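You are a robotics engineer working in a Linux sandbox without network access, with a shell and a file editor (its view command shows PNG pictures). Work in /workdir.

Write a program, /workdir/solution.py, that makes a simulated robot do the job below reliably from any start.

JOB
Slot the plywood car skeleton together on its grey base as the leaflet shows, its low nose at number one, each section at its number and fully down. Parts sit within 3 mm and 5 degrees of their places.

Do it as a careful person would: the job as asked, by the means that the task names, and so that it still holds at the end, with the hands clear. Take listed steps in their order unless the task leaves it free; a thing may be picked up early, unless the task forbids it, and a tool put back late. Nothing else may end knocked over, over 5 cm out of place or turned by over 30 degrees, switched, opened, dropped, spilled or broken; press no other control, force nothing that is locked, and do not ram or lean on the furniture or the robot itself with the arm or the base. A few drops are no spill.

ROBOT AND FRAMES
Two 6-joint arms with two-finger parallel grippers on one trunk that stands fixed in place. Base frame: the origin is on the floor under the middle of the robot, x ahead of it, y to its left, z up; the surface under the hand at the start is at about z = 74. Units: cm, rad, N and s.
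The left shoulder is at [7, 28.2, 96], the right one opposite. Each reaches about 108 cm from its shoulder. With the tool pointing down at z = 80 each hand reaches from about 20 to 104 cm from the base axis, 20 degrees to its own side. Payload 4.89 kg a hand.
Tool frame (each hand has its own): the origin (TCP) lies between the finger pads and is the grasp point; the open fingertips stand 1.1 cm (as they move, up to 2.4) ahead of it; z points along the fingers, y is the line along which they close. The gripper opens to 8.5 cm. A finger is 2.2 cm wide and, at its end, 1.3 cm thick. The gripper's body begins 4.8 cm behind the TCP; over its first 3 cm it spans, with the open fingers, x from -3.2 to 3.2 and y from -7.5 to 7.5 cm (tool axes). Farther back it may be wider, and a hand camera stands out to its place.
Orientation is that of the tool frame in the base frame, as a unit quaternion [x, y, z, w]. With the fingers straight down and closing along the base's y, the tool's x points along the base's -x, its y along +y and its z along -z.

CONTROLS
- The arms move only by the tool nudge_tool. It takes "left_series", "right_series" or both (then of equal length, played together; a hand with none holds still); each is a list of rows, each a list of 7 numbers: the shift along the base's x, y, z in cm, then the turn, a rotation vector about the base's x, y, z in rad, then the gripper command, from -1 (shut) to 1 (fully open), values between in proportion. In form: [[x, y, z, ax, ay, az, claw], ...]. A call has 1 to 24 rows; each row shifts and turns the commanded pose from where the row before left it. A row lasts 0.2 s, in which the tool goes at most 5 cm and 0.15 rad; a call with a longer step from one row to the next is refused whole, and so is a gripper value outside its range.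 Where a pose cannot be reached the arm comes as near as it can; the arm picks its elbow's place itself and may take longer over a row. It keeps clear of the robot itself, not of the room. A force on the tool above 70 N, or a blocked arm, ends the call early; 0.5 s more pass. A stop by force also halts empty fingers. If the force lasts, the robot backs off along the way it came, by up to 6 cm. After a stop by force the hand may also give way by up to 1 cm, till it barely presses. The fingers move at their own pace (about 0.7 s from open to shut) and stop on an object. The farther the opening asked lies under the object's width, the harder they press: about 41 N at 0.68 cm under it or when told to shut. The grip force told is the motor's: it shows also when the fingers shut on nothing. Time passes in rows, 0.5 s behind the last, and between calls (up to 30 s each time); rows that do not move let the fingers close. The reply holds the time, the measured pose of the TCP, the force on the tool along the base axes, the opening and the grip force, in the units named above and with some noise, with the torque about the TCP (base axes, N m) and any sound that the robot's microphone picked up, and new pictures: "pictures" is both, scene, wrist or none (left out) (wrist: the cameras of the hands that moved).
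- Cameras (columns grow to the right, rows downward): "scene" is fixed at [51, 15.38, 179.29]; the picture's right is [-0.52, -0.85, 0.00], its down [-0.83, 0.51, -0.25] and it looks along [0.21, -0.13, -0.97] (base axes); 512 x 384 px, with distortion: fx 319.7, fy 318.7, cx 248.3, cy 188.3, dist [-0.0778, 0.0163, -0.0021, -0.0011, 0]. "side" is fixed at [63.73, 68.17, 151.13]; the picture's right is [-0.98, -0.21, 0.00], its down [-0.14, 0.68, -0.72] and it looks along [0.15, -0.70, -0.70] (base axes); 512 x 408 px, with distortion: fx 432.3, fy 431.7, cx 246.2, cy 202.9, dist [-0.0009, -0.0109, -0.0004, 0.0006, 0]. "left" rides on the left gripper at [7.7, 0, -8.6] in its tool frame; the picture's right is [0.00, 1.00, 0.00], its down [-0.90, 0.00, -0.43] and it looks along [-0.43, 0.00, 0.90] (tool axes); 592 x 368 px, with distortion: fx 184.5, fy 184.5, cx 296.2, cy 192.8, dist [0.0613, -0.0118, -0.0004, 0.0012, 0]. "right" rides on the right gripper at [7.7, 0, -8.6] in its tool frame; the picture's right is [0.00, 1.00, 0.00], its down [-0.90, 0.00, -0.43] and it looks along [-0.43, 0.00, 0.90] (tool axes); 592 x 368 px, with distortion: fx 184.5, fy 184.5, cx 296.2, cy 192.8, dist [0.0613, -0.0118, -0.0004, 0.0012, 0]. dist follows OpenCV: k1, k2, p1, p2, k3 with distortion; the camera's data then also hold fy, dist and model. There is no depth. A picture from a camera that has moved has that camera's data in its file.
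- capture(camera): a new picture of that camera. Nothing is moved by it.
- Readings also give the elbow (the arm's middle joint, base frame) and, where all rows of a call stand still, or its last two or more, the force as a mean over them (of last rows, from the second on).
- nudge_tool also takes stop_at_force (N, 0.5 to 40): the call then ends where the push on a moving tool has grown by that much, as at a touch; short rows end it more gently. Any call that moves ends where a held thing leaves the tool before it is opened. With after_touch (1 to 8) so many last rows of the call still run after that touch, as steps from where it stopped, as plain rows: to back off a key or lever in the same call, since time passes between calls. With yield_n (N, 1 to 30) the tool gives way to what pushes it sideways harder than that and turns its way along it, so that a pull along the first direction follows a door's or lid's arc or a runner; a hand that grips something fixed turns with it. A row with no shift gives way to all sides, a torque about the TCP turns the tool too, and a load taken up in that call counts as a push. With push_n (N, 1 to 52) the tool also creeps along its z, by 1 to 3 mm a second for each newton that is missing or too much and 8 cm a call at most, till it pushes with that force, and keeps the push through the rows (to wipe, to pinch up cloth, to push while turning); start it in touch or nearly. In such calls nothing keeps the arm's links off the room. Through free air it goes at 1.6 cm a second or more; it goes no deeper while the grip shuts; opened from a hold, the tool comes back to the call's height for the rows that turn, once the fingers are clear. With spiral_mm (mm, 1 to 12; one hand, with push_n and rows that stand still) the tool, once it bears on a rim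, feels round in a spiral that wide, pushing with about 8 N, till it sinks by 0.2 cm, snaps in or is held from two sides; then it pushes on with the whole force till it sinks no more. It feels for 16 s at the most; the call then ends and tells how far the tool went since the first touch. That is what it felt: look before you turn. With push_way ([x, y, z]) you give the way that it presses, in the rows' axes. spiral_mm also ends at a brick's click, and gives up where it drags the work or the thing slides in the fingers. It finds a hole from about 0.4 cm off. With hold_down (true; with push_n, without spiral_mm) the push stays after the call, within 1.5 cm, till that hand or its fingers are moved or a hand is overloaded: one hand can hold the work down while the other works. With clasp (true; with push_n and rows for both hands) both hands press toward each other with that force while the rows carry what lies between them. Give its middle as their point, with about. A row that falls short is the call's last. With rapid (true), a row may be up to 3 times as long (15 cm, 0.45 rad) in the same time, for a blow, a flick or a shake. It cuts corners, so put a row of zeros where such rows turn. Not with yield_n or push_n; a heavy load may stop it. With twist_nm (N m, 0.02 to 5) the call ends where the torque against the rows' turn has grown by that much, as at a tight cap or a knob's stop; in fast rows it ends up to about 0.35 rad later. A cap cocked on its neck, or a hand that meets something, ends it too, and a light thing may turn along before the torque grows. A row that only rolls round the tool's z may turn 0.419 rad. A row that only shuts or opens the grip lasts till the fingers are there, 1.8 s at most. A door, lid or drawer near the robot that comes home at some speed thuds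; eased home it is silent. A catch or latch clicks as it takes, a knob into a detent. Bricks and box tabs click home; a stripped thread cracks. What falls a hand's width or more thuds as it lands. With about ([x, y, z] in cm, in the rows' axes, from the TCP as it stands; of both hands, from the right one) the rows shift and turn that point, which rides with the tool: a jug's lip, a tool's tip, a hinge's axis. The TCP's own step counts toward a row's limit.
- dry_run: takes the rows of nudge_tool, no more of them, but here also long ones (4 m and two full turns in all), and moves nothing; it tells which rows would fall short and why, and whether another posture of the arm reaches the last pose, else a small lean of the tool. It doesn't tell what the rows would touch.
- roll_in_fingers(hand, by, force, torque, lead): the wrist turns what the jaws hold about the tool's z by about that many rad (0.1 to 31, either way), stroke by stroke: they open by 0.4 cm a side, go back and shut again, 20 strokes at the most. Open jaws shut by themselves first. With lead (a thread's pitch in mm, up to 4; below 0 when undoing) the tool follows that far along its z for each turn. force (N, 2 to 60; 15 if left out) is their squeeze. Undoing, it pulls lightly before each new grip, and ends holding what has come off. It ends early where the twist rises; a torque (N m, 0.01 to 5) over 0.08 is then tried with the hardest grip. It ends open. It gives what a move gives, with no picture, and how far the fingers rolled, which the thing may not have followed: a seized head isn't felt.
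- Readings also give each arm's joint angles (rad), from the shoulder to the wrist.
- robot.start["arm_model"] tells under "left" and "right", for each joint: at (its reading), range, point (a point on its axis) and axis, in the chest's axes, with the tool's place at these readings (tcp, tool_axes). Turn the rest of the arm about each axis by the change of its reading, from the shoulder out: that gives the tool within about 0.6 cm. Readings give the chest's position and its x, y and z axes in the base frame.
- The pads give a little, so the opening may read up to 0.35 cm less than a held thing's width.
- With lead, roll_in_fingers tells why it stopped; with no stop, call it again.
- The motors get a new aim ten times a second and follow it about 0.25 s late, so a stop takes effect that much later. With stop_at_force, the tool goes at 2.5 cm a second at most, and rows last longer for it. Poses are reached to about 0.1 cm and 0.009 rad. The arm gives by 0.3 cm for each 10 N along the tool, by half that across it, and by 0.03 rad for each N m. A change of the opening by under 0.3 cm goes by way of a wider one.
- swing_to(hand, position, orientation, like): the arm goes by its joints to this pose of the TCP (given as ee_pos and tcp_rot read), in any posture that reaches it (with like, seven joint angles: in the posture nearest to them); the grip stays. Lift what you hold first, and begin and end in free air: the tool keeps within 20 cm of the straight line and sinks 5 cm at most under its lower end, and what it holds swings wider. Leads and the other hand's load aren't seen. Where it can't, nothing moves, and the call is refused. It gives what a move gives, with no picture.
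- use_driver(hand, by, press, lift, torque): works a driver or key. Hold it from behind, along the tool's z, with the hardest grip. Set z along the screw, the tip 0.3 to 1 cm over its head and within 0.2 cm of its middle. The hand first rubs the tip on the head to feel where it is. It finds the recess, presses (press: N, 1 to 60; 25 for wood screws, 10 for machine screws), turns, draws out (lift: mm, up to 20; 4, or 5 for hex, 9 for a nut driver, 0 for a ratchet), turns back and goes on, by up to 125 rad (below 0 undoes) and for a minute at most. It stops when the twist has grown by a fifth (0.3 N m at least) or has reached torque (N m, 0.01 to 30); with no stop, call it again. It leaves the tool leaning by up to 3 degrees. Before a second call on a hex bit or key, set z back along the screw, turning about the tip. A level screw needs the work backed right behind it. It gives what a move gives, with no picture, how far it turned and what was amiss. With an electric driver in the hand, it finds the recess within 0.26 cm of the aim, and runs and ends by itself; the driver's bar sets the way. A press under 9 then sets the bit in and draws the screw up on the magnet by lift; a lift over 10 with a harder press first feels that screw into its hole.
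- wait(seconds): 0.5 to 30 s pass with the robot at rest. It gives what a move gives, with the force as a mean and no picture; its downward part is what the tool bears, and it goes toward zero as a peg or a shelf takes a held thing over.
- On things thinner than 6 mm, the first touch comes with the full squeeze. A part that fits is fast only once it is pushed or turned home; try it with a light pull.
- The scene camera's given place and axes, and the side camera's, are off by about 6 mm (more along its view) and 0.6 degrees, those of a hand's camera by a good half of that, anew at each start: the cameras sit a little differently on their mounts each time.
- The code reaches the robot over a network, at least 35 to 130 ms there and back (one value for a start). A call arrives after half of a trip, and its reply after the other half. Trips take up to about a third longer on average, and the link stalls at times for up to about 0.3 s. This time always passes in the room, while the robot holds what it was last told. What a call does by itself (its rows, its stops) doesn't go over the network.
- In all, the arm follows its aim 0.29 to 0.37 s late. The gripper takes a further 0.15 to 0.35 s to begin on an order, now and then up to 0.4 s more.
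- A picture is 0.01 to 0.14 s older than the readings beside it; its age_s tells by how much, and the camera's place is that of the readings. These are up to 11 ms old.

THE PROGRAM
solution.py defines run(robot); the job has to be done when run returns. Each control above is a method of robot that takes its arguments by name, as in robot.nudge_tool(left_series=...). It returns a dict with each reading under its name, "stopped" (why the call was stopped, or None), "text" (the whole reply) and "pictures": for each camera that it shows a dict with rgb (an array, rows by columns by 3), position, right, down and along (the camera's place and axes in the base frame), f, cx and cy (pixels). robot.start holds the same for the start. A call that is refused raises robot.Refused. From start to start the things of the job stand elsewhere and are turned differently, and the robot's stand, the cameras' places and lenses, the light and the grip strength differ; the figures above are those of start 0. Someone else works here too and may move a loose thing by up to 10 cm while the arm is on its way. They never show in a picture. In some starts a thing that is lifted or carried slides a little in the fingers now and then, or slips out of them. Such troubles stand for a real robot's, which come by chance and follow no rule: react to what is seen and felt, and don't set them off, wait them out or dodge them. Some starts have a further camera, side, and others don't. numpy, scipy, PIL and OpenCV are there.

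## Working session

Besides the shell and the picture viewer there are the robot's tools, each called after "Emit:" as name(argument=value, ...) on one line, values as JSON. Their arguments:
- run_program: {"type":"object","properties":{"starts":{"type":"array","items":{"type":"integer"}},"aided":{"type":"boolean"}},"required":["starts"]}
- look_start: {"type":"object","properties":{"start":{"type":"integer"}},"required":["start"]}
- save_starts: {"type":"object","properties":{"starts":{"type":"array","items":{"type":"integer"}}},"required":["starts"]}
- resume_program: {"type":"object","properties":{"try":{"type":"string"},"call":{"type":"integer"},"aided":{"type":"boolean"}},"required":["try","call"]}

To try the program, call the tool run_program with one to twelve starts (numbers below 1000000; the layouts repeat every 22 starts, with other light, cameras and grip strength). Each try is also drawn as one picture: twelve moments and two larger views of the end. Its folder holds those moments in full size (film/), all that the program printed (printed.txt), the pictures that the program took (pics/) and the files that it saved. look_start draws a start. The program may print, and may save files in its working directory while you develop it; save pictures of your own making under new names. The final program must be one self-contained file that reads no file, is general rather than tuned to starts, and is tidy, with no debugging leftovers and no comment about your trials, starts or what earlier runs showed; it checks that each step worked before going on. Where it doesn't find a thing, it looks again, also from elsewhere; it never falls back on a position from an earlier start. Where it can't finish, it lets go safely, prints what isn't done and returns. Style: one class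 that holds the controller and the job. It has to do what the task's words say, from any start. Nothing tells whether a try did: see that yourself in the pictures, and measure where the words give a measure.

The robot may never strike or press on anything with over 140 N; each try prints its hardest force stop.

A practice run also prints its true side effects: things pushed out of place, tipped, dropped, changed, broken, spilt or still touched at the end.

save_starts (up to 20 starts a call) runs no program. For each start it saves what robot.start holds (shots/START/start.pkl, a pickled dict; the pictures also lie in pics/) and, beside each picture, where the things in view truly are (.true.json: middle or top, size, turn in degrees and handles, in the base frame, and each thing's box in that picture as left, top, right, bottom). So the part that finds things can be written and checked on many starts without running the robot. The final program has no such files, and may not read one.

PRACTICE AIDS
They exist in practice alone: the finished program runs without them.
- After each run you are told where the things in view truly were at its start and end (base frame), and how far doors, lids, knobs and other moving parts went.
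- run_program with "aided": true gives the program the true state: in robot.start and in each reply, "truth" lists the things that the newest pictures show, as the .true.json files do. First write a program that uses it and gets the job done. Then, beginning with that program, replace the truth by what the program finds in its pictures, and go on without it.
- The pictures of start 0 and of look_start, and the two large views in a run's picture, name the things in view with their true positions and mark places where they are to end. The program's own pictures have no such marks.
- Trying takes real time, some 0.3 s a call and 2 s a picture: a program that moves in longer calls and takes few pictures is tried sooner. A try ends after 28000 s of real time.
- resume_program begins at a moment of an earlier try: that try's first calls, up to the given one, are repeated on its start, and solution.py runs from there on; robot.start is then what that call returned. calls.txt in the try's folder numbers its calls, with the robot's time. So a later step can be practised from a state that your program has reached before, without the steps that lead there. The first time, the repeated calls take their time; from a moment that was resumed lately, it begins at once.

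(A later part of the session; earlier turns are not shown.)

```bash
cd /workdir && cat src/c_kit.py src/d_wheel.py src/e_plate.py
```

```text
# ------------------------------------------------------------------- the kit

TOLERANCE = 0.28
BASE_TOP = 76.0
TABLE, BOARD, TABLE_EDGE = -2.0, -1.2, -17.0
BASE_HALF = (9.08, 18.18)
BOARD_CORNERS = np.array([(-10.15, -31.0), (24.35, 38.0)])
STATIONS = 12.6 - 4.2 * np.arange(7)
NUMBER_X, NUMBER_RADIUS = -7.89, 0.96
NUMBER_COLOURS = np.array([(235, 80, 75), (245, 160, 95), (245, 235, 100), (105, 190, 100),
                           (80, 120, 215), (160, 90, 180), (70, 70, 70)], float)
CAR_X, FORK_HEIGHT = 1.0, 2.6
POCKETS = [(CAR_X + x, y) for x in (6.4, -6.4) for y in (10.5, -10.5)]
WHEEL_HOLDERS = [(x, -26.0) for x in (-5.0, 3.0, 11.0, 19.0)]
PROFILE_HOLDERS = (15.1, 20.6)
SECTION_HOLDERS = [(-7.0 + 4.7 * k, 29.0) for k in range(7)]
LENGTHWISE = turn("z", 90)
GREY, WOOD = np.array([128.0, 128.0, 130.0]), np.array([215.0, 182.0, 135.0])


def base_outline(eye):
    """The rims of the coloured numbers, and the sides of the plate that stand out against the board."""
    rim = circle(16)
    edges = [edge_points((NUMBER_X, y, 0.03) + NUMBER_RADIUS * rim, np.cross(UP, rim), rim, chroma(GREY - colour))
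             for y, colour in zip(STATIONS, NUMBER_COLOURS[:6])]
    for axis, sign in product((0, 1), (1, -1)):
        if sign * eye[axis] < BASE_HALF[axis]:
            out, along = sign * np.eye(3)[axis], np.eye(3)[1 - axis]
            steps = np.arange(-15.0, 15.1) if axis == 0 else np.r_[-6:-3.4:0.5, 0:2.1:0.5, 5.5:6.6:0.5]
            points = BASE_HALF[axis] * out + steps[:, None] * along - 0.06 * UP
            edges.append(edge_points(points, along, out, chroma(WOOD - GREY)))
    return np.concatenate(edges)


def match_base(view, around, radius, yaws, grain):
    """The best match of the plate's drawing in a view seen from above: its score and frame."""
    def tints(colours):
        logs = np.log(colours + 20)
        return (chroma(logs) + 0.08 * logs).astype(np.float32)

    xs, ys = np.arange(-10, 11.5, grain), np.arange(-20.5, 20.6, grain)
    x, y, _ = lattice(xs, ys).transpose(2, 0, 1)
    drawing = np.where(((np.abs(x) < BASE_HALF[0]) & (np.abs(y) < BASE_HALF[1]))[..., None], GREY, WOOD)
    for station, colour in zip(STATIONS, NUMBER_COLOURS):
        drawing[np.hypot(x - NUMBER_X, y - station) < NUMBER_RADIUS] = colour
    area = lattice(np.arange(xs[0] - radius, xs[-1] + radius, grain), np.arange(ys[0] - radius, ys[-1] + radius, grain))
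    matches = []
    for yaw in yaws:
        frame = around @ turn("z", yaw)
        colours, shown = look_up(view, carry(frame, area))
        picture = tints(np.where(shown[..., None], colours, (WOOD + GREY) / 2))
        scores = cv2.matchTemplate(picture, tints(drawing), cv2.TM_CCOEFF_NORMED)
        i, j = np.unravel_index(scores.argmax(), scores.shape)
        matches.append((scores[i, j], frame @ shift(i * grain - radius, j * grain - radius)))
    return max(matches, key=first)


def calibrate(views, kit):
    """The base's frame and the true seat of each hand's camera on its mount, from their views of the base."""
    def frame(params):
        return kit @ shift(*params[:3]) @ twist(params[3] * UP)

    def mount(params, camera):
        return nudged(params[4 + 6 * HANDS.index(camera):])

    spread = [2.0, 2.0, 1.0, 0.1] + [0.4, 0.4, 0.7, 0.007, 0.007, 0.007] * len(HANDS)
    params, shares = fit_edges(
        views, base_outline, lambda params, view: inv(view.pose @ mount(params, view.camera)) @ frame(params),
        spread, (2.5, 1.8, 1.2, 0.8, 0.5, 0.3, 0.2, 0.2))
    return frame(params), {camera: mount(params, camera) for camera in HANDS}, shares


def fit_base(views, guess):
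    """The base's frame after it has slid a little, and whether the views bear that out."""
    kit, shares = fit_pose(views, base_outline, guess, (1.0, 1.0, 0, 0, 0, 0.03), (1.2, 0.8, 0.5, 0.3, 0.2, 0.2))
    return kit, mean_of_best(shares, 2) > 0.62


# -------------------------------------------------------------------- wheels

RADIUS, HALF_TREAD, FILLET, HUB, HUB_FACE = 2.7, 0.7, 0.25, 1.81, 0.7
AXLE = np.array([0.0, 1.0, 0.0])
# Where a wheel is stood, in reach of both hands, when it has to be gripped anew.
RELAY = shift(-7.6, 0, RADIUS) @ LENGTHWISE


def support(place):
    """The height of what lies under places of the kit frame."""
    flat = np.asarray(place)[..., :2]
    on_board = ((flat > BOARD_CORNERS[0]) & (flat < BOARD_CORNERS[1])).all(-1)
    return np.where((np.abs(flat) < BASE_HALF).all(-1), 0.0, np.where(on_board, BOARD, TABLE))


def wheel_rims(eye, count):
    """Spokes' directions, and for each eye the face (1 or -1) whose rim is the outline there."""
    spokes = circle(count)[:, [0, 2, 1]]
    near = np.where(eye[..., 1:2] > 0, 1.0, -1.0)
    return spokes, near, np.where(eye @ spokes.T > RADIUS, -near, near)


def wheel_outline(eye):
    """The dark tyre with its rounded rims against the surroundings, and the light hub inside it."""
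    spokes, near, face = wheel_rims(eye, 48)
    hub = edge_points(HUB * spokes + HUB_FACE * near * AXLE, np.cross(spokes, AXLE), spokes, -WOOD)
    if abs(eye[1]) < HALF_TREAD:
        facing = spokes @ eye > RADIUS
        spokes, face = np.concatenate([spokes, spokes[facing]]), np.concatenate([face, -face[facing]])
    along, sides = np.cross(spokes, AXLE), face[:, None] * AXLE
    core = (RADIUS - FILLET) * spokes + (HALF_TREAD - FILLET) * sides
    outward = unit(np.cross(along, core - eye))
    outward *= np.sign(np.sum(outward * (spokes + sides), 1, keepdims=True))
    tyre = edge_points(core + FILLET * outward, along, outward, (1, 1, 1))
    return np.concatenate([tyre, hub]) if abs(eye[1]) - HALF_TREAD > 0.12 * norm(eye) else tyre


def wheel_scores(views, poses):
    """How much the views show a wheel at each pose, from about -1 to 1."""
    axes, centres = poses[:, :3, :3], poses[:, :3, 3]
    total, weights = np.zeros(len(poses)), np.full(len(poses), 0.3)
    for view in views:
        eye = view.pose[:3, 3]
        used = look_up(view, centres)[1]
        if not used.any():
            continue
        local = np.einsum("nji,nj->ni", axes[used], eye - centres[used])
        spokes, near, face = wheel_rims(local, 10)
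        sides = face[..., None] * AXLE
        rings = np.array([(RADIUS - 0.45) * spokes + 0.3 * sides, (RADIUS + 0.5) * spokes + 1.2 * sides,
                          1.0 * spokes + HALF_TREAD * near[..., None] * AXLE])
        (tyre, around, hub), shown = look_up(view, rings @ axes[used].transpose(0, 2, 1) + centres[used, None])
        dark = np.log(tyre[..., 0] + 10)
        outline = np.clip((np.log(around[..., 0] + 10) - dark) / 0.5, -1, 1).mean(1)
        middle = np.clip((hub[..., 0] - hub[..., 2] - tyre[..., 0] + tyre[..., 2]) / 30, -1, 1).mean(1)
        facing = np.clip(2 * np.abs(unit(local)[:, 1]) - 0.4, 0, 1)
        brown = np.clip((tyre[..., 0] - tyre[..., 2]) / (tyre[..., 0] + 10) / 0.4, 0, 1).mean(1)
        weight = shown.all((0, 2)) * np.clip(view.focal[0] / norm(local, axis=1) / 4, 0, 1.5)
        total[used] += weight * ((outline + facing * middle) / (1 + facing) - 0.5 * brown)
        weights[used] += weight
    return total / weights


def spot_wheels(views, kit):
    """Poses of what may be standing or lying wheels on the table."""
    grid = lattice(np.arange(-12.5, 40.5, 0.5), np.arange(-39.0, 53.0, 0.5))
    grid[..., 2] = support(grid)
    standing = [shift(z=RADIUS) @ turn("z", yaw) for yaw in range(0, 180, 15)]
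    wheels = []
    for stances, tyre in ((standing, [(0, 0, 2 * RADIUS - 0.5)]),
                          ([shift(z=HALF_TREAD) @ turn("x", 90)], 2.25 * circle(6) + 1.2 * UP)):
        points, total, weights = carry(kit, grid[:, :, None] + tyre), 0.0, 0.3
        for view in views:
            colours, shown = look_up(view, points)
            darkness = np.clip(np.log(np.percentile(view.image[::4, ::4, 0], 80) / (colours[..., 0] + 1)), 0, 1.5)
            total, weights = total + np.sum(darkness * shown, -1), weights + shown.sum(-1)
        darkness = total / weights
        dark = (darkness > 0.4) & (darkness > 0.75 * cv2.dilate(darkness, np.ones((7, 7))))
        places = grid[dark][np.argsort(-darkness[dark])[:4000]]
        poses = (kit @ np.reshape([shift(*place) for place in places], (-1, 1, 4, 4)) @ stances).reshape(-1, 4, 4)
        scores = wheel_scores(views, poses)
        for _ in range(24):
            if scores.max(initial=0) > 0.25:
                wheels.append(poses[scores.argmax()])
                scores[norm(poses[:, :2, 3] - wheels[-1][:2, 3], axis=1) < 1.8] = 0
    return wheels


def fit_wheel(views, guess, slack, rise, tilt):
    """A wheel's pose fitted to the views, and the share of its outline that fits in the best of them.

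    slack, rise and tilt are how far the guess may be off on the level, in height and in slope.
    """
    def pose(params):
        return shift(*params[:3]) @ spun(guess, params[3:] - (params[3:] @ guess[:3, 1]) * guess[:3, 1])

    params, shares = fit_edges(views, wheel_outline, lambda params, view: inv(view.pose) @ pose(params),
                               (slack, slack, rise, tilt, tilt, 0.3), (slack, 0.6, 0.4, 0.3, 0.2))
    return pose(params), mean_of_best(shares, 2)


def is_lying(wheel):
    return abs(wheel[2, 1]) > 0.7


def is_seated(wheel, seat):
    return norm((wheel - seat)[:3, 3]) < TOLERANCE and norm(np.cross(wheel[:3, 1], seat[:3, 1])) < np.radians(5)


# -------------------------------------------------------------------- plates

HALF_PLY, HALF_BAND = 0.2, 2.2
CUT_EDGE, FACE = np.array([245.0, 215.0, 150.0]), np.array([170.0, 135.0, 85.0])
ROOF = np.array([(17, 4.6), (15.9, 5.8), (13.15, 6.75), (12.05, 7.0), (8.95, 7.75), (7.85, 8.2), (4.75, 10.2),
                 (3.65, 10.65), (0.55, 11.6), (-0.55, 11.75), (-3.65, 11.55), (-4.75, 11.4), (-7.85, 10.8),
                 (-8.95, 10.45), (-12.05, 9.2), (-13.15, 8.8), (-16.1, 7.6), (-16.99, 5.0)])
SLOT_FLOOR, SLOT_DEPTH, GAUGE = 4.0, 2.8, 3.0
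# For each section: half its width, its height, its belt line, half its roof, and whether it has wheel arches.
SECTIONS = [(6.7, 5.6, 4.0, 5.4, True), (7.1, 6.6, 5.0, 5.7, True), (7.2, 9.3, 5.4, 4.8, False),
            (7.3, 10.6, 5.4, 4.8, False), (7.2, 10.3, 5.4, 4.8, False), (7.1, 9.5, 5.4, 4.8, True),
            (6.8, 7.8, 5.4, 4.8, True)]


def make_plate(name, corners, top, seats, colour=None):
    """A plate from its corners (counter-clockwise), its top line (by falling x) and its poses in the car.

    pose is where it was last known to be, resting whether it is taken to be there now,
    home is where it was first found, and held is its pose in the tool frame of a hand.
    """
    points, along = [], []
    for start, end in zip(np.array(corners), np.roll(corners, -1, 0)):
        count = int(norm(end - start) / 0.4)
        points += [start + (end - start) * (k + 1) / (count + 1) for k in range(count)]
        along += [unit(end - start)] * count
    points, along = (np.insert(values, 1, 0.0, axis=1) for values in (points, along))
    outward = np.cross(along, -AXLE)
    xs, tops = np.array(top)[::-1].T
    crest = (outward[:, 2] > 0.6) & (points[:, 2] > np.interp(points[:, 0], xs, tops) - 0.1)
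    face = lattice(np.arange(xs[0], xs[-1], 0.15), np.arange(0, tops.max(), 0.15))[..., [0, 2, 1]]
    return SimpleNamespace(name=name, colour=colour, seats=seats, xs=xs, tops=tops, feet=0 * xs, half=HALF_PLY,
                           points=points, along=along, outward=outward, crest=crest,
                           face=face[face[..., 2] < np.interp(face[..., 0], xs, tops)],
                           pose=None, home=None, held=None, resting=False, placed=False, setbacks=[])


def make_profile(name, side):
    corners = [(-17, 0), (17, 0)]
    for x, height in ROOF:
        slots = STATIONS[np.abs(STATIONS - x) < 0.6]
        cut = [(s + 0.23 * np.sign(x - s), z) for s in slots for z in (height - 0.8, SLOT_FLOOR)]
        corners += [(x, height)] + cut if np.all(x > slots) else cut[::-1] + [(x, height)]
    return make_plate(name, corners, ROOF, [shift(CAR_X + side * GAUGE) @ LENGTHWISE])


def make_section(number):
    width, height, belt, roof, arched = SECTIONS[number - 1]
    notch = [(GAUGE + side * half, z) for side in (-1, 1)
             for half, z in [(0.5, 0), (0.23, 0.7), (0.23, SLOT_DEPTH)][::-side]]
    sill = [(5.3, 0), (5.3, 3.8), (width, 3.8)] if arched else [(width - 0.5, 0), (width, 1.2)]
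    top = [(width, belt), (width - 0.3, belt + 0.6), (roof, height - 0.45), (0.7 * roof, height)]

    def mirrored(half):
        return half + [(-x, z) for x, z in half[::-1]]

    seats = [shift(CAR_X, STATIONS[number - 1], SLOT_FLOOR - SLOT_DEPTH) @ turn("z", yaw) for yaw in (0, 180)]
    return make_plate(f"section {number}", mirrored(notch + sill + top), mirrored(top), seats, NUMBER_COLOURS[number - 1])


def plate_outline(plate, eye):
    """The outline of a plate against whatever lies behind it."""
    facing = np.sum((eye - plate.points) * plate.outward, 1) > 0
    face = np.where(facing, -HALF_PLY, HALF_PLY) * np.sign(eye[1])
    return edge_points(plate.points + face[:, None] * AXLE, plate.along, plate.outward)


def crest_colours(plate):
    colours = np.tile(CUT_EDGE, (plate.crest.sum(), 1))
    if plate.colour is not None:
        colours[np.abs(plate.points[plate.crest, 0]) < HALF_BAND] = plate.colour
    return colours


def crest_outline(plate, eye):
    """The rims of a standing plate's light top edge, and the ends of its band or of its teeth."""
    points, along = plate.points[plate.crest], plate.along[plate.crest]
    seen = np.sum(unit(eye - points) * plate.outward[plate.crest], 1) > 0.3
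    edges = [edge_points(points + HALF_PLY * side, along, side, FACE - crest_colours(plate))[seen]
             for side in (AXLE, -AXLE)]
    for side in (1, -1):
        ends = np.full(3, side * HALF_BAND) if plate.colour is not None else STATIONS - side * 0.55
        step = CUT_EDGE - plate.colour if plate.colour is not None else FACE - CUT_EDGE
        across = np.c_[ends, np.linspace(-0.08, 0.08, len(ends)), np.interp(ends, plate.xs, plate.tops)]
        edges.append(edge_points(across, AXLE, (side, 0, 0), step))
    return np.concatenate(edges)


def crest_scores(views, plate, poses):
    """How much the views show the plate's top edge, and its colour, at each pose: about 0 to 1."""
    points, expected = plate.points[plate.crest], crest_colours(plate)
    band = (expected != CUT_EDGE).any(1)
    lines = np.array([points, points + 0.5 * AXLE, points - 0.5 * AXLE])
    total, weight = 0.0, 0.5
    for view in views:
        colours, shown = look_up(view, np.einsum("nij,lkj->lnki", poses[:, :3, :3], lines) + poses[:, None, :3, 3])
        ridge = np.clip(np.sum((colours[0] - colours[1:]) * unit(expected - FACE), -1) / 50, -1, 1).mean((0, 2))
        if band.any():
            change = colours[0][:, band].mean(1) - colours[0][:, ~band].mean(1)
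            ridge = 0.5 * ridge + 0.5 * np.clip(1 - norm(change - (plate.colour - CUT_EDGE), axis=1)
                                                / norm(plate.colour - CUT_EDGE), -0.5, 1)
        share = shown.all(0).mean(1) > 0.8
        total, weight = total + share * ridge, weight + share
    return total / weight


def match_crest(views, plate, holders):
    """How well the views show a plate's top edge in one of the holders at best, and its pose there."""
    poses = np.array([holder @ shift(along, across) for holder in holders
                      for along in np.arange(-4, 4.1, 0.5) for across in (-0.2, 0, 0.2)])
    scores = crest_scores(views, plate, poses)
    return scores.max(), fit_standing(views, plate, poses[scores.argmax()])[0]


def fit_standing(views, plate, guess):
    """A standing plate's pose fitted to its top edge, and the share of that which fits in each view."""
    return fit_pose(views, lambda eye: crest_outline(plate, eye), guess, (0.7, 0.3, 0, 0, 0, 0.03), (0.4, 0.3, 0.2, 0.15))


def fit_plate(views, plate, guess, slack=0.6, outlines=(plate_outline, crest_outline)):
    """A plate's pose fitted in all respects, and the share of its edges that fits in each view."""
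    return fit_pose(views, lambda eye: np.concatenate([outline(plate, eye) for outline in outlines]), guess,
                    slack * np.array([1, 1, 1, 0.15, 0.1, 0.1]), (slack, 0.6 * slack, 0.3, 0.2, 0.2), plate.tops.max() / 2)


def fit_facing(view, plate, guess, search):
    """A plate's pose within its own plane, searched for in a view of its face, and the share of its outline that fits."""
    grain, top = 0.15, shift(z=plate.tops.max())
    sheet = lattice(np.arange(-search - 18, search + 18, grain), np.arange(-search - 1, search + 13, grain))[..., [0, 2, 1]]
    cells = np.round((plate.points[:, ::2] + (18, 1)) / grain).astype(int)
    kernels = np.zeros((2, int(36 / grain), int(14 / grain)), np.float32)
    kernels[:, cells[:, 0], cells[:, 1]] = np.abs(plate.outward[:, ::2].T)
    matches = []
    for angle in np.linspace(-8, 8, 17 if search <= 2 else 33) * search:
        frame = guess @ top @ turn("y", angle) @ inv(top)
        colours, shown = look_up(view, carry(frame, sheet))
        colours, shown = cv2.GaussianBlur(colours, None, 1), cv2.erode(shown.astype(np.uint8), np.ones((7, 7)))
        rises = [np.minimum(norm(rise, axis=2), 12) * shown for rise in np.gradient(colours, axis=(0, 1))]
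        scores = sum(cv2.matchTemplate(rise.astype(np.float32), kernel, cv2.TM_CCORR) for rise, kernel in zip(rises, kernels))
        i, j = np.unravel_index(scores.argmax(), scores.shape)
        matches.append((scores[i, j], frame @ shift(i * grain - search, 0, j * grain - search)))
    return fit_pose([view], lambda eye: plate_outline(plate, eye), max(matches, key=first)[1],
                    (0.5, 0, 0.5, 0, 0.1, 0), (0.4, 0.3, 0.2, 0.2))


def misfit(plate, pose, other):
    """How far apart a plate's outlines are at two poses, on average; a section may face either way."""
    return min(norm(carry(pose, plate.points) - carry(other @ turn("z", flip), plate.points), axis=1).mean()
               for flip in ((0,) if plate.colour is None else (0, 180)))


def sits_at(views, plate, goal):
    """Whether the views show a plate at its goal, rather than somewhere above it."""
    fits = [fit_plate(views, plate, shift(z=rise) @ goal, 0.6 + rise / 3) for rise in (0.0, 0.9, 1.8)]
    share, pose = max([(mean_of_best(shares, 2), pose) for pose, shares in fits], key=first)
    return share > 0.55 and misfit(plate, pose, goal) < TOLERANCE


# -------------------------------------------------------------------- solids

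def block(pose, half_length, half, height):
    return SimpleNamespace(pose=pose, xs=np.array([-half_length, half_length]), tops=np.full(2, height),
                           feet=np.full(2, -FAR), half=half)


def fixtures(kit):
    """The leaflet, the table, the board and the base, with their forks, stops, pockets and holders."""
    leaflet = block(kit @ shift(51, 11, TABLE), 20, 27, (0.0, 40.0))
    (x, y), (width, length) = BOARD_CORNERS.mean(0), np.ptp(BOARD_CORNERS, axis=0) / 2
    places = [(TABLE_EDGE + FAR, 0, FAR, FAR, TABLE - 0.3), (x, y, length, width, BOARD - 0.3),
              (0, 0, BASE_HALF[1] + 0.7, BASE_HALF[0] + 0.7, -0.3)]
    places += [(CAR_X + side * GAUGE, y, length, 0.8, FORK_HEIGHT) for side in (1, -1)
               for y, length in ((16.0, 2.3), (-2.2, 1.0), (-16.0, 2.3))]
    places += [(x, y, 2.1, 1.15, 0.8) for x, y in POCKETS]
    places += [(x, y, 2.1, 1.15, BOARD + 0.8) for x, y in WHEEL_HOLDERS]
    places += [(x, y, 1.8, 0.8, BOARD + 2.6) for x in PROFILE_HOLDERS for y in (11, -11)]
    places += [(x, y, 2.3, 0.8, BOARD + 1.6) for x, y in SECTION_HOLDERS]
    return [leaflet] + [block(kit @ shift(x, y) @ LENGTHWISE, *size) for x, y, *size in places]


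def wheel_solid(pose):
    xs = RADIUS * np.sin(np.linspace(-np.pi / 2, np.pi / 2, 13))
    tops = np.sqrt(np.abs(RADIUS ** 2 - xs ** 2))
    return SimpleNamespace(pose=pose, xs=xs, tops=tops, feet=-tops, half=HALF_TREAD)


def gaps(solid, cloud):
    """About how far each ball of a cloud is from a solid: a slab with a top line and a foot line along its x."""
    (x, y, z), radius = carry(inv(solid.pose), cloud[:, :3]).T, cloud[:, 3]
    over = np.min([z - radius * np.cos(angle) - np.interp(x + radius * np.sin(angle), solid.xs, solid.tops)
                   for angle in (-1.0, -0.5, 0.0, 0.5, 1.0)], axis=0)
    upright = np.maximum(over, np.interp(x, solid.xs, solid.feet) - z - radius)
    return np.maximum(np.maximum(np.abs(x) - solid.xs[-1], np.abs(y) - solid.half) - radius, 0.85 * upright)
```

```bash
cd /workdir && cat src/b_see.py src/f_lost.py src/z_dev.py; cat src/zz_drops.txt; cat mk.sh mkdrop.sh
```

```text
def gripper_boxes(opening):
    """The hand as boxes in the tool frame, each as two opposite corners; the first ten are the fingers."""
    tip, pad = fingertips(opening), opening / 2
    knuckle = np.interp(opening, (2.0, 5.0), (-0.3, -2.2))
    finger = [((-1.1, pad, tip - 3.8), (1.1, pad + 0.7, tip)),
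              ((-1.1, pad + 0.7, tip - 3.8), (1.1, pad + 1.3, tip - 0.6)),
              ((-1.5, pad + 0.7, -4.8), (1.5, pad + 3.65, knuckle)),
              ((-2.0, pad + 0.7, -4.8), (2.0, pad + 3.65, knuckle - 1.5)),
              ((-2.0, 5.7, -7.7), (2.0, 7.5, -3.6))]
    body = [((-2.0, -5.7, -7.7), (2.0, 5.7, -4.8)), ((-5.0, -1.5, -13.0), (-2.7, 1.5, -7.2)),
            ((-4.2, -4.5, -17.0), (4.2, 4.5, -7.7)), ((5.4, -2.6, -12.0), (10.2, 2.6, -7.0)),
            ((-5.5, -5.5, -29.0), (5.5, 5.5, -17.0))]
    return np.concatenate([finger, np.multiply(finger, (1, -1, 1)), body])


@lru_cache
def gripper_points(opening):
    """Points that outline the hand, and the extra room that each should have."""
    points, room = [], []
    for index, box in enumerate(gripper_boxes(opening)):
        spacing, sides, extra = (0.45, 2, 0.0) if index < 10 else (1.6, 1, 0.5)
        grid = np.array(list(product(*(np.linspace(a, b, int(abs(b - a) / spacing) + 2) for a, b in box.T))))
        points.append(grid[np.isclose(grid[:, None], box).any(1).sum(1) >= sides])
        room += [extra] * len(points[-1])
    return np.concatenate(points), np.array(room)


def hand_cloud(pose, opening):
    """The hand at a pose as a cloud of balls: rows of a centre and a radius."""
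    points, room = gripper_points(round(opening, 1))
    return np.c_[carry(pose, points), room]


def arm_cloud(arm, pose, opening):
    """The hand with its wrist and half of its forearm, as a cloud of balls."""
    outer, middle, inner = posture(arm, pose)[2]
    bulge = np.sqrt(max(arm.length ** 2 - inner @ inner, 0.0)) * unit(np.cross(np.cross(inner, UP), inner))
    links = np.linspace([outer, middle, inner], [middle, inner, (3 * inner + bulge) / 4], 5).reshape(-1, 3)
    return np.r_[hand_cloud(pose, opening), np.c_[arm.shoulder + links, np.full(len(links), ARM_RADIUS)]]


def within_reach(arm, pose):
    """The pose, drawn toward the shoulder as far as the arm's reach demands."""
    inward = unit((arm.shoulder - pose[:3, 3]) * (1, 1, 0))
    drawn = (shift(*way * inward) @ pose for way in np.arange(0, 15, 0.1))
    return next((near for near in drawn if posture(arm, near)[0] >= 0.1), pose)


# ------------------------------------------------------------------ pictures

FAR = 1000.0


def make_view(camera, picture, opening=None):
    """A picture with its camera; for a hand's camera the fingers are masked out."""
    pose = shift(*picture["position"])
    axes = np.transpose([picture["right"], picture["down"], picture["along"]])
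    pose[:3, :3] = Rotation.from_matrix(axes).as_matrix()
    view = SimpleNamespace(
        camera=camera, pose=pose, image=picture["rgb"].astype(np.float32),
        focal=np.array([picture["f"], picture.get("fy", picture["f"])]),
        centre=np.array([picture["cx"], picture["cy"]]), dist=picture.get("dist", np.zeros(5)))
    free = np.zeros(view.image.shape[:2], np.uint8)
    free[2:-2, 2:-2] = 1
    if opening is not None:
        lens = shift(*CAMERA_PLACE) @ turn("y", -CAMERA_SLANT) @ turn("z", 90)
        for box in gripper_boxes(opening)[:11]:
            corners = carry(inv(lens), list(product(*box.T)))
            cv2.fillConvexPoly(free, cv2.convexHull(pixels(view, corners).astype(np.int32)), 0)
        free = cv2.erode(free, np.ones((9, 9), np.uint8))
    view.free, view.depth = free.astype(np.float32), np.full(free.shape, FAR, np.float32)
    return view


def pixels(view, points):
    """Where points given in the camera's frame show in its picture."""
    flat = points[..., :2] / np.maximum(points[..., 2:], 0.45 * norm(points[..., :2], axis=-1, keepdims=True) + 1e-6)
    x, y = flat[..., 0], flat[..., 1]
    k1, k2, p1, p2, k3 = view.dist
    r2 = x * x + y * y
    gain = 1 + r2 * (k1 + r2 * (k2 + r2 * k3))
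    bent = np.stack([x * gain + 2 * p1 * x * y + p2 * (r2 + 2 * x * x),
                     y * gain + 2 * p2 * x * y + p1 * (r2 + 2 * y * y)], -1)
    return bent * view.focal + view.centre


def sample(image, places, border=cv2.BORDER_CONSTANT):
    """The image's values at pixel places, which may come in any shape."""
    flat = places.reshape(-1, 2).astype(np.float32)
    table = np.resize(flat, (len(flat) // 1024 + 1, 1024, 2))
    values = cv2.remap(image, table, None, cv2.INTER_LINEAR, borderMode=border)
    return values.reshape((-1,) + image.shape[2:])[:len(flat)].reshape(places.shape[:-1] + image.shape[2:])


def in_sight(view, places, ranges):
    """Whether nothing known covers what lies at these pixel places and ranges."""
    return (sample(view.free, places) > 0.9) & (sample(view.depth, places) > ranges - 0.6)


def look_up(view, points):
    """The colours that a view shows at places in the base frame, and whether it shows them."""
    local = carry(inv(view.pose), points)
    places = pixels(view, local)
    return sample(view.image, places), in_sight(view, places, norm(local, axis=-1))


def depth_map(view, points, spread):
    """For each pixel, the range of the nearest of the points that show within a square around it."""
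    local = carry(inv(view.pose), np.reshape(points, (-1, 3)))
    columns, rows = np.round(pixels(view, local)).astype(int).T + 1
    depth = np.full(np.add(view.free.shape, 2), FAR, np.float32)
    np.minimum.at(depth, (rows.clip(0, depth.shape[0] - 1), columns.clip(0, depth.shape[1] - 1)), norm(local, axis=1))
    return cv2.erode(depth[1:-1, 1:-1], np.ones((spread, spread)))


def veiled(view, plates):
    """The view with the plates standing in the way of what lies behind them."""
    faces = [carry(plate.pose, plate.face) for plate in plates] + [np.zeros((0, 3))]
    return altered(view, depth=depth_map(view, np.concatenate(faces), 5))


def lattice(xs, ys, z=0.0):
    return np.stack(np.meshgrid(xs, ys, [z], indexing="ij"), -1)[:, :, 0].astype(float)


def circle(count):
    angles = np.arange(count) * 2 * np.pi / count
    return np.stack([np.cos(angles), np.sin(angles), 0 * angles], -1)


def chroma(colours):
    return colours - np.mean(colours, axis=-1, keepdims=True)


def edge_points(points, along, outward, step=(0, 0, 0)):
    """Points of an outline with its direction, its outside and the colour step met going out.

    A step of zero stands for any change of colour.
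    """
    return np.stack(np.broadcast_arrays(points, along, outward, unit(np.asarray(step, float))), 1)


def find_edges(view, seen_as, edges, reach):
    """Looks across each point of an outline for the edge; seen_as is its frame in the camera's."""
    points, along, outward, step = edges.transpose(1, 0, 2)
    local = carry(seen_as, points)
    places = pixels(view, local)
    normals = unit(pixels(view, carry(seen_as, points + 0.01 * along)) - places)[:, ::-1] * (1, -1)
    outside = pixels(view, carry(seen_as, points + 0.01 * outward)) - places
    normals *= np.sign(np.sum(normals * outside, 1, keepdims=True))
    span = np.maximum(reach * view.focal[0] / np.maximum(local[:, 2:], 1.0), 1.5)
    offsets = np.arange(-np.ceil(span.max()) - 1, np.ceil(span.max()) + 1.1, 0.5)
    line = places[:, None] + normals[:, None] * offsets[:, None]
    rise = sample(view.image, line + normals[:, None]) - sample(view.image, line - normals[:, None])
    strength = np.where(step.any(1)[:, None], np.einsum("nsc,nc->ns", rise, step), norm(rise, axis=2))
    peak = (strength >= np.roll(strength, 1, 1)) & (strength >= np.roll(strength, -1, 1))
    rank = peak * strength * (np.abs(offsets) <= span) * (1 - 0.4 * (offsets / span) ** 2)
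    best, rows = np.clip(rank.argmax(1), 2, len(offsets) - 3), np.arange(len(points))
    before, top, after = (strength[rows, best + k] for k in (-2, 0, 2))
    offset = offsets[best] + np.clip(0.5 * (after - before) / np.maximum(2 * top - before - after, 1e-3), -0.5, 0.5)
    shown = (in_sight(view, line, norm(local, axis=1, keepdims=True)) | (np.abs(offsets) > span + 1)).all(1)
    light = np.clip(sample(view.image, places).mean(1) / 100, 0.4, 1.0)
    weight = shown * np.clip((rank[rows, best] / light - 4) / 16, 0, 1)
    return SimpleNamespace(points=points, places=places + normals * offset[:, None], normals=normals,
                           weight=weight, shown=shown, span=span[:, 0])


def fit_edges(views, outline, placing, spread, reaches):
    """Fits parameters so that an outline lies on the edges in the views.

    placing(params, view) is the outline's frame in that camera's, outline(eye) gives the
    edges seen from a place in that frame, spread is how far each parameter may be off.
    Returns the parameters and, for each view, the share of the shown outline that fits.
    """
    params, spread = np.zeros(len(spread)), np.asarray(spread, float)
    for reach in reaches:
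        frames = [placing(params, view) for view in views]
        found = [find_edges(view, frame, outline(inv(frame)[:3, 3]), reach) for view, frame in zip(views, frames)]

        def misses(values):
            return [np.sum((pixels(view, carry(placing(values, view), edge.points)) - edge.places) * edge.normals, 1)
                    for view, edge in zip(views, found)]

        weight = np.concatenate([edge.weight for edge in found])
        scale = np.concatenate([0.25 * edge.span for edge in found])
        miss = np.concatenate(misses(params))
        slopes = np.transpose([np.concatenate(misses(params + change)) - miss
                               for change in 0.01 * np.diag(spread)]) / 0.01
        change = np.zeros(len(spread))
        for loose in (4, 2, 1.5, 1, 1, 1):
            trust = weight / (1 + ((miss + slopes @ change) / (loose * scale)) ** 2) ** 2
            change = -np.linalg.solve((slopes.T * trust) @ slopes + np.eye(len(spread)),
                                      (slopes.T * trust) @ miss + params / spread)
        params = params + change * spread
    shares = [np.sum((edge.weight > 0.3) & (np.abs(miss) < 0.7)) / max(edge.shown.sum(), 0.3 * len(miss), 1)
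              for edge, miss in zip(found, misses(params))]
    return params, np.array(shares)


def mean_of_best(shares, count):
    return np.sort(shares)[-count:].mean()


def nudged(values):
    """The pose made of three shifts and a rotation vector."""
    return shift(*values[:3]) @ twist(values[3:6])


def fit_pose(views, outline, guess, spread, reaches, height=0.0):
    """The pose near a guess that fits an outline to the views, and the share of it that fits in each.

    spread is how far the guess may be off along and about its own axes, taken at a height over its origin.
    """
    free = np.eye(6)[np.flatnonzero(spread)]

    def pose(params):
        return guess @ shift(z=height) @ nudged(params @ free) @ shift(z=-height)

    params, shares = fit_edges(views, outline, lambda params, view: inv(view.pose) @ pose(params), free @ spread, reaches)
    return pose(params), shares


# ------------------------------------------------- finding a plate in any pose

GRAIN = 0.35
DISC_DROP, DISC_RADIUS = 1.3, 0.9


def edge_tensors(view):
    """For each pixel a tensor T, such that t T t is high where an edge along the direction t shows there."""
    logs = cv2.GaussianBlur(np.log(view.image + 20), None, 0.7)
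    rises = np.gradient(logs, axis=1) + 1j * np.gradient(logs, axis=0)
    doubled = np.sum(rises ** 2, 2)
    strength, angle = np.sqrt(np.abs(doubled)).astype(np.float32), np.angle(doubled) / 2
    weight = np.clip(strength / 0.05 - 0.3, 0, 1) * (strength / (cv2.dilate(strength, np.ones((3, 3))) + 1e-6)) ** 4
    rows, columns = np.indices(angle.shape)
    rays = unit(np.dstack([(np.dstack([columns, rows]) - view.centre) / view.focal, np.ones_like(angle)]))
    across = unit(np.cross(rays, np.dstack([-np.sin(angle), np.cos(angle), 0 * angle])))
    along, across = np.cross(across, rays) @ view.pose[:3, :3].T, across @ view.pose[:3, :3].T
    tensors = (weight * view.free)[..., None] * (pair_products(along) - pair_products(across))
    return cv2.GaussianBlur(tensors.astype(np.float32), None, 1.0)


def pair_products(vectors):
    """The products of the parts of vectors, scaled so that two such rows multiply to the squared dot product."""
    return np.concatenate([vectors ** 2, 2 ** 0.5 * vectors * np.roll(vectors, 1, -1)], -1)


def disc_likeness(view, colour):
    """For each pixel, how much it looks like a small patch of a colour on plywood."""
    logs = np.log(view.image + 20)
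    wanted = np.log(colour + 20) - np.log(CUT_EDGE + 20)
    change = cv2.GaussianBlur(logs, None, 1.5) - np.log(cv2.medianBlur(view.image.astype(np.uint8), 25) + 20.0)
    miss = change - 0.8 * wanted
    scale = np.hypot(norm(chroma(wanted)), 0.3 * wanted.mean())
    return np.clip(1 - np.hypot(norm(chroma(miss), axis=2), 0.3 * miss.mean(2)) / scale / 0.8, 0, 1).astype(np.float32)


def evidence(views, plates, colour, cells):
    """What the views show in each cell that the known plates do not explain: edge tensors, and the colour."""
    rims = np.concatenate([carry(plate.pose, plate.points) for plate in plates] + [np.zeros((0, 3))])
    total, count = np.zeros(cells.shape[:-1] + (7,), np.float32), np.full(cells.shape[:-1], 2.0, np.float32)
    for view in views:
        fresh = altered(view, free=view.free * (depth_map(view, rims, 5) == FAR))
        patches = 0 * view.free if colour is None else disc_likeness(view, colour)
        local = carry(inv(view.pose), cells).astype(np.float32)
        places = pixels(view, local)
        shown = in_sight(fresh, places, norm(local, axis=-1))
        total[shown] += sample(np.dstack([edge_tensors(fresh), patches]), places[shown])
        count += shown
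    return total / count[..., None]


def search_plate(views, kit, plate, others):
    """Likely poses of a plate that is somewhere on the table, the best first.

    Poses are drawn at random around its last known one, and then climb up the evidence.
    """
    random = np.random.default_rng(int(views[-1].image.sum()))
    ranges = (np.arange(low, high, GRAIN) for low, high in carry(kit, [(-14, -28, -2.8), (34, 42, 17)]).T)
    cells = np.stack(np.meshgrid(*ranges, indexing="ij"), -1)
    local = carry(inv(kit), cells)
    buried = local[..., 2] < support(local) - 0.3
    field = evidence(views, others, plate.colour, cells)
    anchor = (plate.tops.max() / 2 if plate.colour is None else plate.tops.max() - DISC_DROP) * UP
    every = len(plate.points) // 70
    points, along = plate.points[::every] - anchor, plate.along[::every]

    def scores(table, axes, places):
        def at(spots):
            index = np.round((spots - cells[0, 0, 0]) / GRAIN).astype(np.int32)
            return table[np.ravel_multi_index(np.moveaxis(index, -1, 0), buried.shape, mode="clip")]

        frames = axes.transpose(0, 2, 1)
        tensors = at(points @ frames + places[:, None])[..., :6]
        return np.einsum("nkc,nkc->n", tensors, pair_products(along @ frames)) / len(points) + 0.3 * at(places)[:, 6]

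    shifts, turns = ((25, 1.5, 8), (1.2, 0.025, 0.04)) if plate.colour is None else ((35, 35, 15), (9, 9, 9))
    middle = (*carry(plate.pose, anchor)[:2], kit[2, 3] + 4)
    chance = ~buried / np.prod(1 + ((cells - middle) / shifts) ** 2, -1) ** 2
    chance = (chance * (1.0 if plate.colour is None else field[..., 6] ** 4 + 1e-12)).ravel()
    places = cells.reshape(-1, 3)[random.choice(len(chance), 60000, p=chance / chance.sum())]
    axes = plate.pose[:3, :3] @ Rotation.from_euler("xyz", turns * random.standard_t(2, places.shape)).as_matrix()
    sway = 1.3 / np.array([plate.tops.max() / 2, plate.xs[-1], plate.xs[-1]])
    for blur, count, rounds in ((0.8, 2000, 40), (0.45, 500, 50), (0.2, 150, 60)):
        table = gaussian_filter(field, (blur / GRAIN,) * 3 + (0,)) * (1 + 3 * blur)
        table[buried, :3] = -0.5
        table = table.reshape(-1, 7)
        best = np.concatenate([scores(table, axes[k:k + 5000], places[k:k + 5000]) for k in range(0, len(axes), 5000)])
        ranked = np.argsort(-best)
        kinds = np.round(np.c_[places, 3 * axes[:, :, 2]][ranked] / blur)
        kept = ranked[np.resize(np.sort(np.unique(kinds, axis=0, return_index=True)[1]), count)]
        axes, places, best = axes[kept], places[kept], best[kept]
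        for _ in range(rounds):
            steps = random.normal(0, blur, (count, 6)) * (random.random((count, 6)) < 0.5)
            tried = axes @ Rotation.from_rotvec(sway * steps[:, 3:]).as_matrix(), places + steps[:, :3]
            gains = scores(table, *tried)
            better = gains > best
            axes[better], places[better], best[better] = tried[0][better], tried[1][better], gains[better]
    poses = np.tile(np.eye(4), (count, 1, 1))
    poses[:, :3, :3], poses[:, :3, 3] = axes, places - axes @ anchor
    distinct = []
    for pose in poses[np.argsort(-best)]:
        if all(misfit(plate, pose, other) > 0.7 + 0.15 * len(distinct) for other in distinct):
            distinct.append(pose)
    return distinct


def locate_plate(views, kit, plate, others):
    """How well the views show a plate at best, and where. Its last pose, its home and its place are tried first."""
    def score(pose, shares):
        facing = np.abs(unit(carry(inv(pose), [view.pose[:3, 3] for view in views]))[:, 1])
        return mean_of_best(shares * (facing > 0.12), 4) * all(norm((pose - other.pose)[:3, 3]) > 0.35 for other in others)

    def best_fit(guesses):
        fits = [fit_plate(views, plate, guess, 0.6, [plate_outline]) for guess in guesses]
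        return max([(score(*fit), fit[0]) for fit in fits], key=first)

    fit = best_fit([plate.pose] + [match_crest(views, plate, [holder])[1] for holder in kit @ [plate.home, plate.seats[0]]])
    return fit if fit[0] > 0.72 else max(fit, best_fit(search_plate(views, kit, plate, others)[:16]), key=first)


# ---- dev logging
import time as _time, traceback as _tb, json as _json, pickle as _pk
np.set_printoptions(precision=2, suppress=True, linewidth=200)
_LOG = []; _B = [None]; _N = [0]; _VIEWS = []
def _log(*a):
    _LOG.append(' '.join(str(x) for x in a))
    with open('log.txt', 'a') as f: f.write(_LOG[-1] + '\n')
def _k(P):
    Q = inv(_B[0].kit) @ P
    return f'{Q[:3,3]} x{Q[:3,0].round(2).tolist()} y{Q[:3,1].round(2).tolist()} z{Q[:3,2].round(2).tolist()}'
class _Spy:
    def __init__(s, robot): s.r = robot; s.start = robot.start; s.Refused = robot.Refused
    def __getattr__(s, name):
        f = getattr(s.r, name)
        def g(**k):
            _N[0] += 1
            r = f(**k)
            if name == 'capture':
                _log(f'#{_N[0]} capture {k["camera"]}')
                s.truth = r.get('truth')
                return r
            hs = [h for h in HANDS if h + '_series' in k] or [_B[0].holder() or 'left']
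            h = hs[0]; rows = np.array(k.get(h + '_series', [[0] * 7]))
            ex = [l[:170] for l in r['text'].split('\n') if not l.startswith(('left_', 'right_', 'chest', 'time', 'truth')) and 'joints allow' not in l]
            o = {a: b for a, b in k.items() if 'series' not in a}
            _log(f'#{_N[0]} t{r["time"]:.0f} {h[0].upper()} n{len(rows)} d{rows[:,:3].sum(0)} r{norm(rows[:,3:6].sum(0)):.3f} g{(rows[-1,6]+1)*4.25:.1f} {o or ""} -> {carry(inv(_B[0].kit), r[h+"_ee_pos"])} F{r.get(h+"_mean force",r[h+"_wrist_force"])} T{r[h+"_ft_torque"]} o{r[h+"_opening"]} {r[h+"_grip_force"]}N', *ex)
            return r
        return g
_OV = [0]
def _overlay(views, outline, frames, tag):
    for v, fr in list(zip(views, frames))[:3]:
        e = outline(inv(fr)[:3, 3]); p = pixels(v, carry(fr, e[:, 0]))
        if not np.isfinite(p).all(): continue
        H, W = v.image.shape[:2]
        lo = np.clip(p.min(0) - 25, 0, (W - 40, H - 40)).astype(int); hi = np.maximum(np.clip(p.max(0) + 25, 0, (W, H)).astype(int), lo + 40)
        z = max(1, min(5, int(900 / (hi - lo).max())))
        im = cv2.resize(v.image[lo[1]:hi[1], lo[0]:hi[0]].astype(np.uint8), None, fx=z, fy=z, interpolation=cv2.INTER_CUBIC)
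        for q in (p - lo + 0.5) * z - 0.5: cv2.circle(im, tuple(int(round(c)) for c in q), 1, (255, 0, 255), -1)
        _OV[0] += 1
        cv2.imwrite(f'ov_{_N[0]:03d}_{_OV[0]}_{tag}.jpg', im[:, :, ::-1])
def _wrapfit(name, outl):
    f = globals()[name]
    def g(views, *a, **k):
        pose, share = f(views, *a, **k)
        vs = views if isinstance(views, list) else [views]
        guess = [x for x in a if isinstance(x, np.ndarray)][0]; d = inv(guess) @ pose
        nm = getattr(a[0], 'name', '')
        if name != 'fit_wheel' or len(vs) == 1 or share > 0.6:
            _log(f'   {name} {nm} share {np.round(1.0 * share, 2)} moved {d[:3,3]} {np.degrees(rotvec(d))}', f'misfit {misfit(a[0], pose, guess):.2f}' if nm else '', 'at', _k(pose) if name != 'fit_base' else '')
        if len(vs) <= 3 and outl: _overlay(vs, lambda eye: outl(a, eye), [inv(v.pose) @ pose for v in vs], name[4:])
        if name == 'fit_facing':
            kit, sh = fit_pose(_B[0].screened(vs), base_outline, _B[0].kit, (1.0, 1.0, 0, 0, 0, 0.03), (0.8, 0.5, 0.3, 0.2, 0.2)); d = inv(_B[0].kit) @ kit
            _log(f'     base in that view {sh} {d[:2,3]} {np.degrees(rotvec(d))[2]:.2f}')
        return pose, share
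    globals()[name] = g
_wrapfit('fit_facing', lambda a, eye: plate_outline(a[0], eye))
_wrapfit('fit_plate', lambda a, eye: plate_outline(a[0], eye))
_wrapfit('fit_standing', lambda a, eye: crest_outline(a[0], eye))
_wrapfit('fit_wheel', lambda a, eye: wheel_outline(eye))
_wrapfit('fit_base', None)
def _wrapplan(name):
    f = globals()[name]
    def g(*a, **k):
        t = _time.process_time(); p = f(*a, **k)
        if name == 'match_crest': _log(f'   match_crest {a[1].name} {p[0]:.2f}')
        elif name == 'locate_plate': _log(f'   {name} {p[0]:.2f} {_k(p[1])} ({_time.process_time()-t:.0f}s)')
        elif p is None: _log(f'   {name} None ({_time.process_time()-t:.0f}s)')
        else: _log(f'   {name} ({_time.process_time()-t:.0f}s)', *[f'{n}={np.round(v,1) if isinstance(v,float) else v}' for n, v in vars(p).items() if not isinstance(v, np.ndarray)], 'grip', p.grip[:3, 3], p.grip[:3, 2])
        return p
    globals()[name] = g
for _n in ('plan_plate', 'plan_handover', 'plan_wheel', 'locate_plate', 'match_crest'): _wrapplan(_n)
def _wrapstep(name):
    f = getattr(SkeletonBuilder, name)
    def g(self, *a, **k):
        _log('==', name, *[getattr(x, 'name', x) for x in a if not isinstance(x, (list, np.ndarray)) and not callable(x)])
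        try: return f(self, *a, **k)
        except Exception as e:
            _log('!!', name, repr(e)[:200]); raise
    setattr(SkeletonBuilder, name, g)
for _n in [n for n in vars(SkeletonBuilder) if n.startswith(('place_', 'find_', 'put_', 'hand_over', 'inspect', 'survey'))]: _wrapstep(_n)
_look = SkeletonBuilder.look
def _looked(self, camera):
    _VIEWS.append((_N[0] + 1, camera, self.opening(camera) if camera in HANDS else None)); return _look(self, camera)
SkeletonBuilder.look = _looked
def run(robot):
    _LOG.clear(); _N[0] = 0; _VIEWS.clear()
    b = _B[0] = SkeletonBuilder(_Spy(robot))
    try: b.build()
    except Exception:
        _log(_tb.format_exc()); print(_tb.format_exc()[-300:])
    finally:
        _log('kit', b.kit[:3, 3], rotvec(b.kit)[2])
        _pk.dump(dict(kit=b.kit, mounts=b.mounts, arms=b.arms, plates=b.profiles + b.sections, pockets=b.pockets, loose=b.loose_wheels, views=_VIEWS), open('state.pkl', 'wb'))
        open('log.txt', 'w').write('\n'.join(_LOG) + '\n')
        print('calls', _N[0], 'time', b.readings['time'], *[l[3:100].replace('RuntimeError', '') for l in _LOG if l.startswith(('!! place', '!! insp', '!! put', '!! surv', 'DROP'))][:10], sep=' | ')

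# ---- dev: practise recovery by opening the fingers on the way
_DROP = {}; _RNG = [None]
_travel = SkeletonBuilder.travel
def _travel_drop(b, hand, target, gape=None):
    load = b.loads[hand]; name = getattr(load, 'name', 'wheel')
    if not load or _DROP.get(name, 0) <= 0: return _travel(b, hand, target, gape)
    _DROP[name] -= 1
    arm, start = b.arms[hand], b.pose(hand)
    top = b.raised(hand, start)
    way = [within_reach(arm, p) for p in between(arm, start, top, 3.0)]
    n0 = len(way)
    way += [b.raised(hand, p) for p in between(arm, top, b.raised(hand, target), 3.0, 0.14)]
    poses = [start] + way + [way[-1]] * 2
    steps = [np.append(e[:3, 3] - s[:3, 3], rotvec(e @ inv(s))) for s, e in zip(poses, poses[1:])]
    steps = [st / c for st in steps for c in [int(max(norm(st[:3]) / 4.95, norm(st[3:]) / 0.148)) + 1] for _ in range(c)]
    k = _RNG[0].integers(max(n0 - 2, 0), len(steps) - 2)
    g = min((b.opening(hand) + 0.6) / 4.25 - 1, 1)
    rows = [list(map(float, st)) + [-1.0 if i < k else float(g)] for i, st in enumerate(steps[:k + 5])]
    _log('   DROP', name, k, n0, len(steps))
    for f in range(0, len(rows), 24): b.readings = b.robot.nudge_tool(**{hand + '_series': rows[f:f + 24]})
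    b.play(hand, [STILL] * 6)
SkeletonBuilder.travel = _travel_drop
_unf = SkeletonBuilder.unfinished; _bld = SkeletonBuilder.build
def _build(b):
    rng = _RNG[0] = np.random.default_rng(int(abs(b.readings['left_ee_pos'][0]) * 1000) + _SEED)
    _DROP.clear(); keep = 13
    if _MODE == 'A':
        keep = 2
        for p in b.profiles: _DROP[p.name] = 1
    elif _MODE == 'B':
        keep = 6; _DROP['wheel'] = 2
    elif _MODE == 'C':
        for i in rng.permutation(7)[:2]: _DROP[b.sections[i].name] = 1
    names = [p.name for p in (b.profiles + b.pockets + b.sections)[:keep]]
    SkeletonBuilder.unfinished = lambda s: [x for x in _unf(s) if x[1].name in names]
    _bld(b); b.look('scene')
SkeletonBuilder.build = _build
#!/bin/sh
# mk.sh [final]
cd /workdir
if [ "$1" = final ]; then cat src/[a-y]_*.py > solution.py; else cat src/[a-z]_*.py > solution.py; fi
python3 -m py_compile solution.py && wc -l solution.py
#!/bin/sh
# mkdrop.sh MODE SEED
cd /workdir; ./mk.sh; printf "\n_MODE='$1'; _SEED=$2\n" >> solution.py; cat src/zz_drops.txt >> solution.py; python3 -m py_compile solution.py
```

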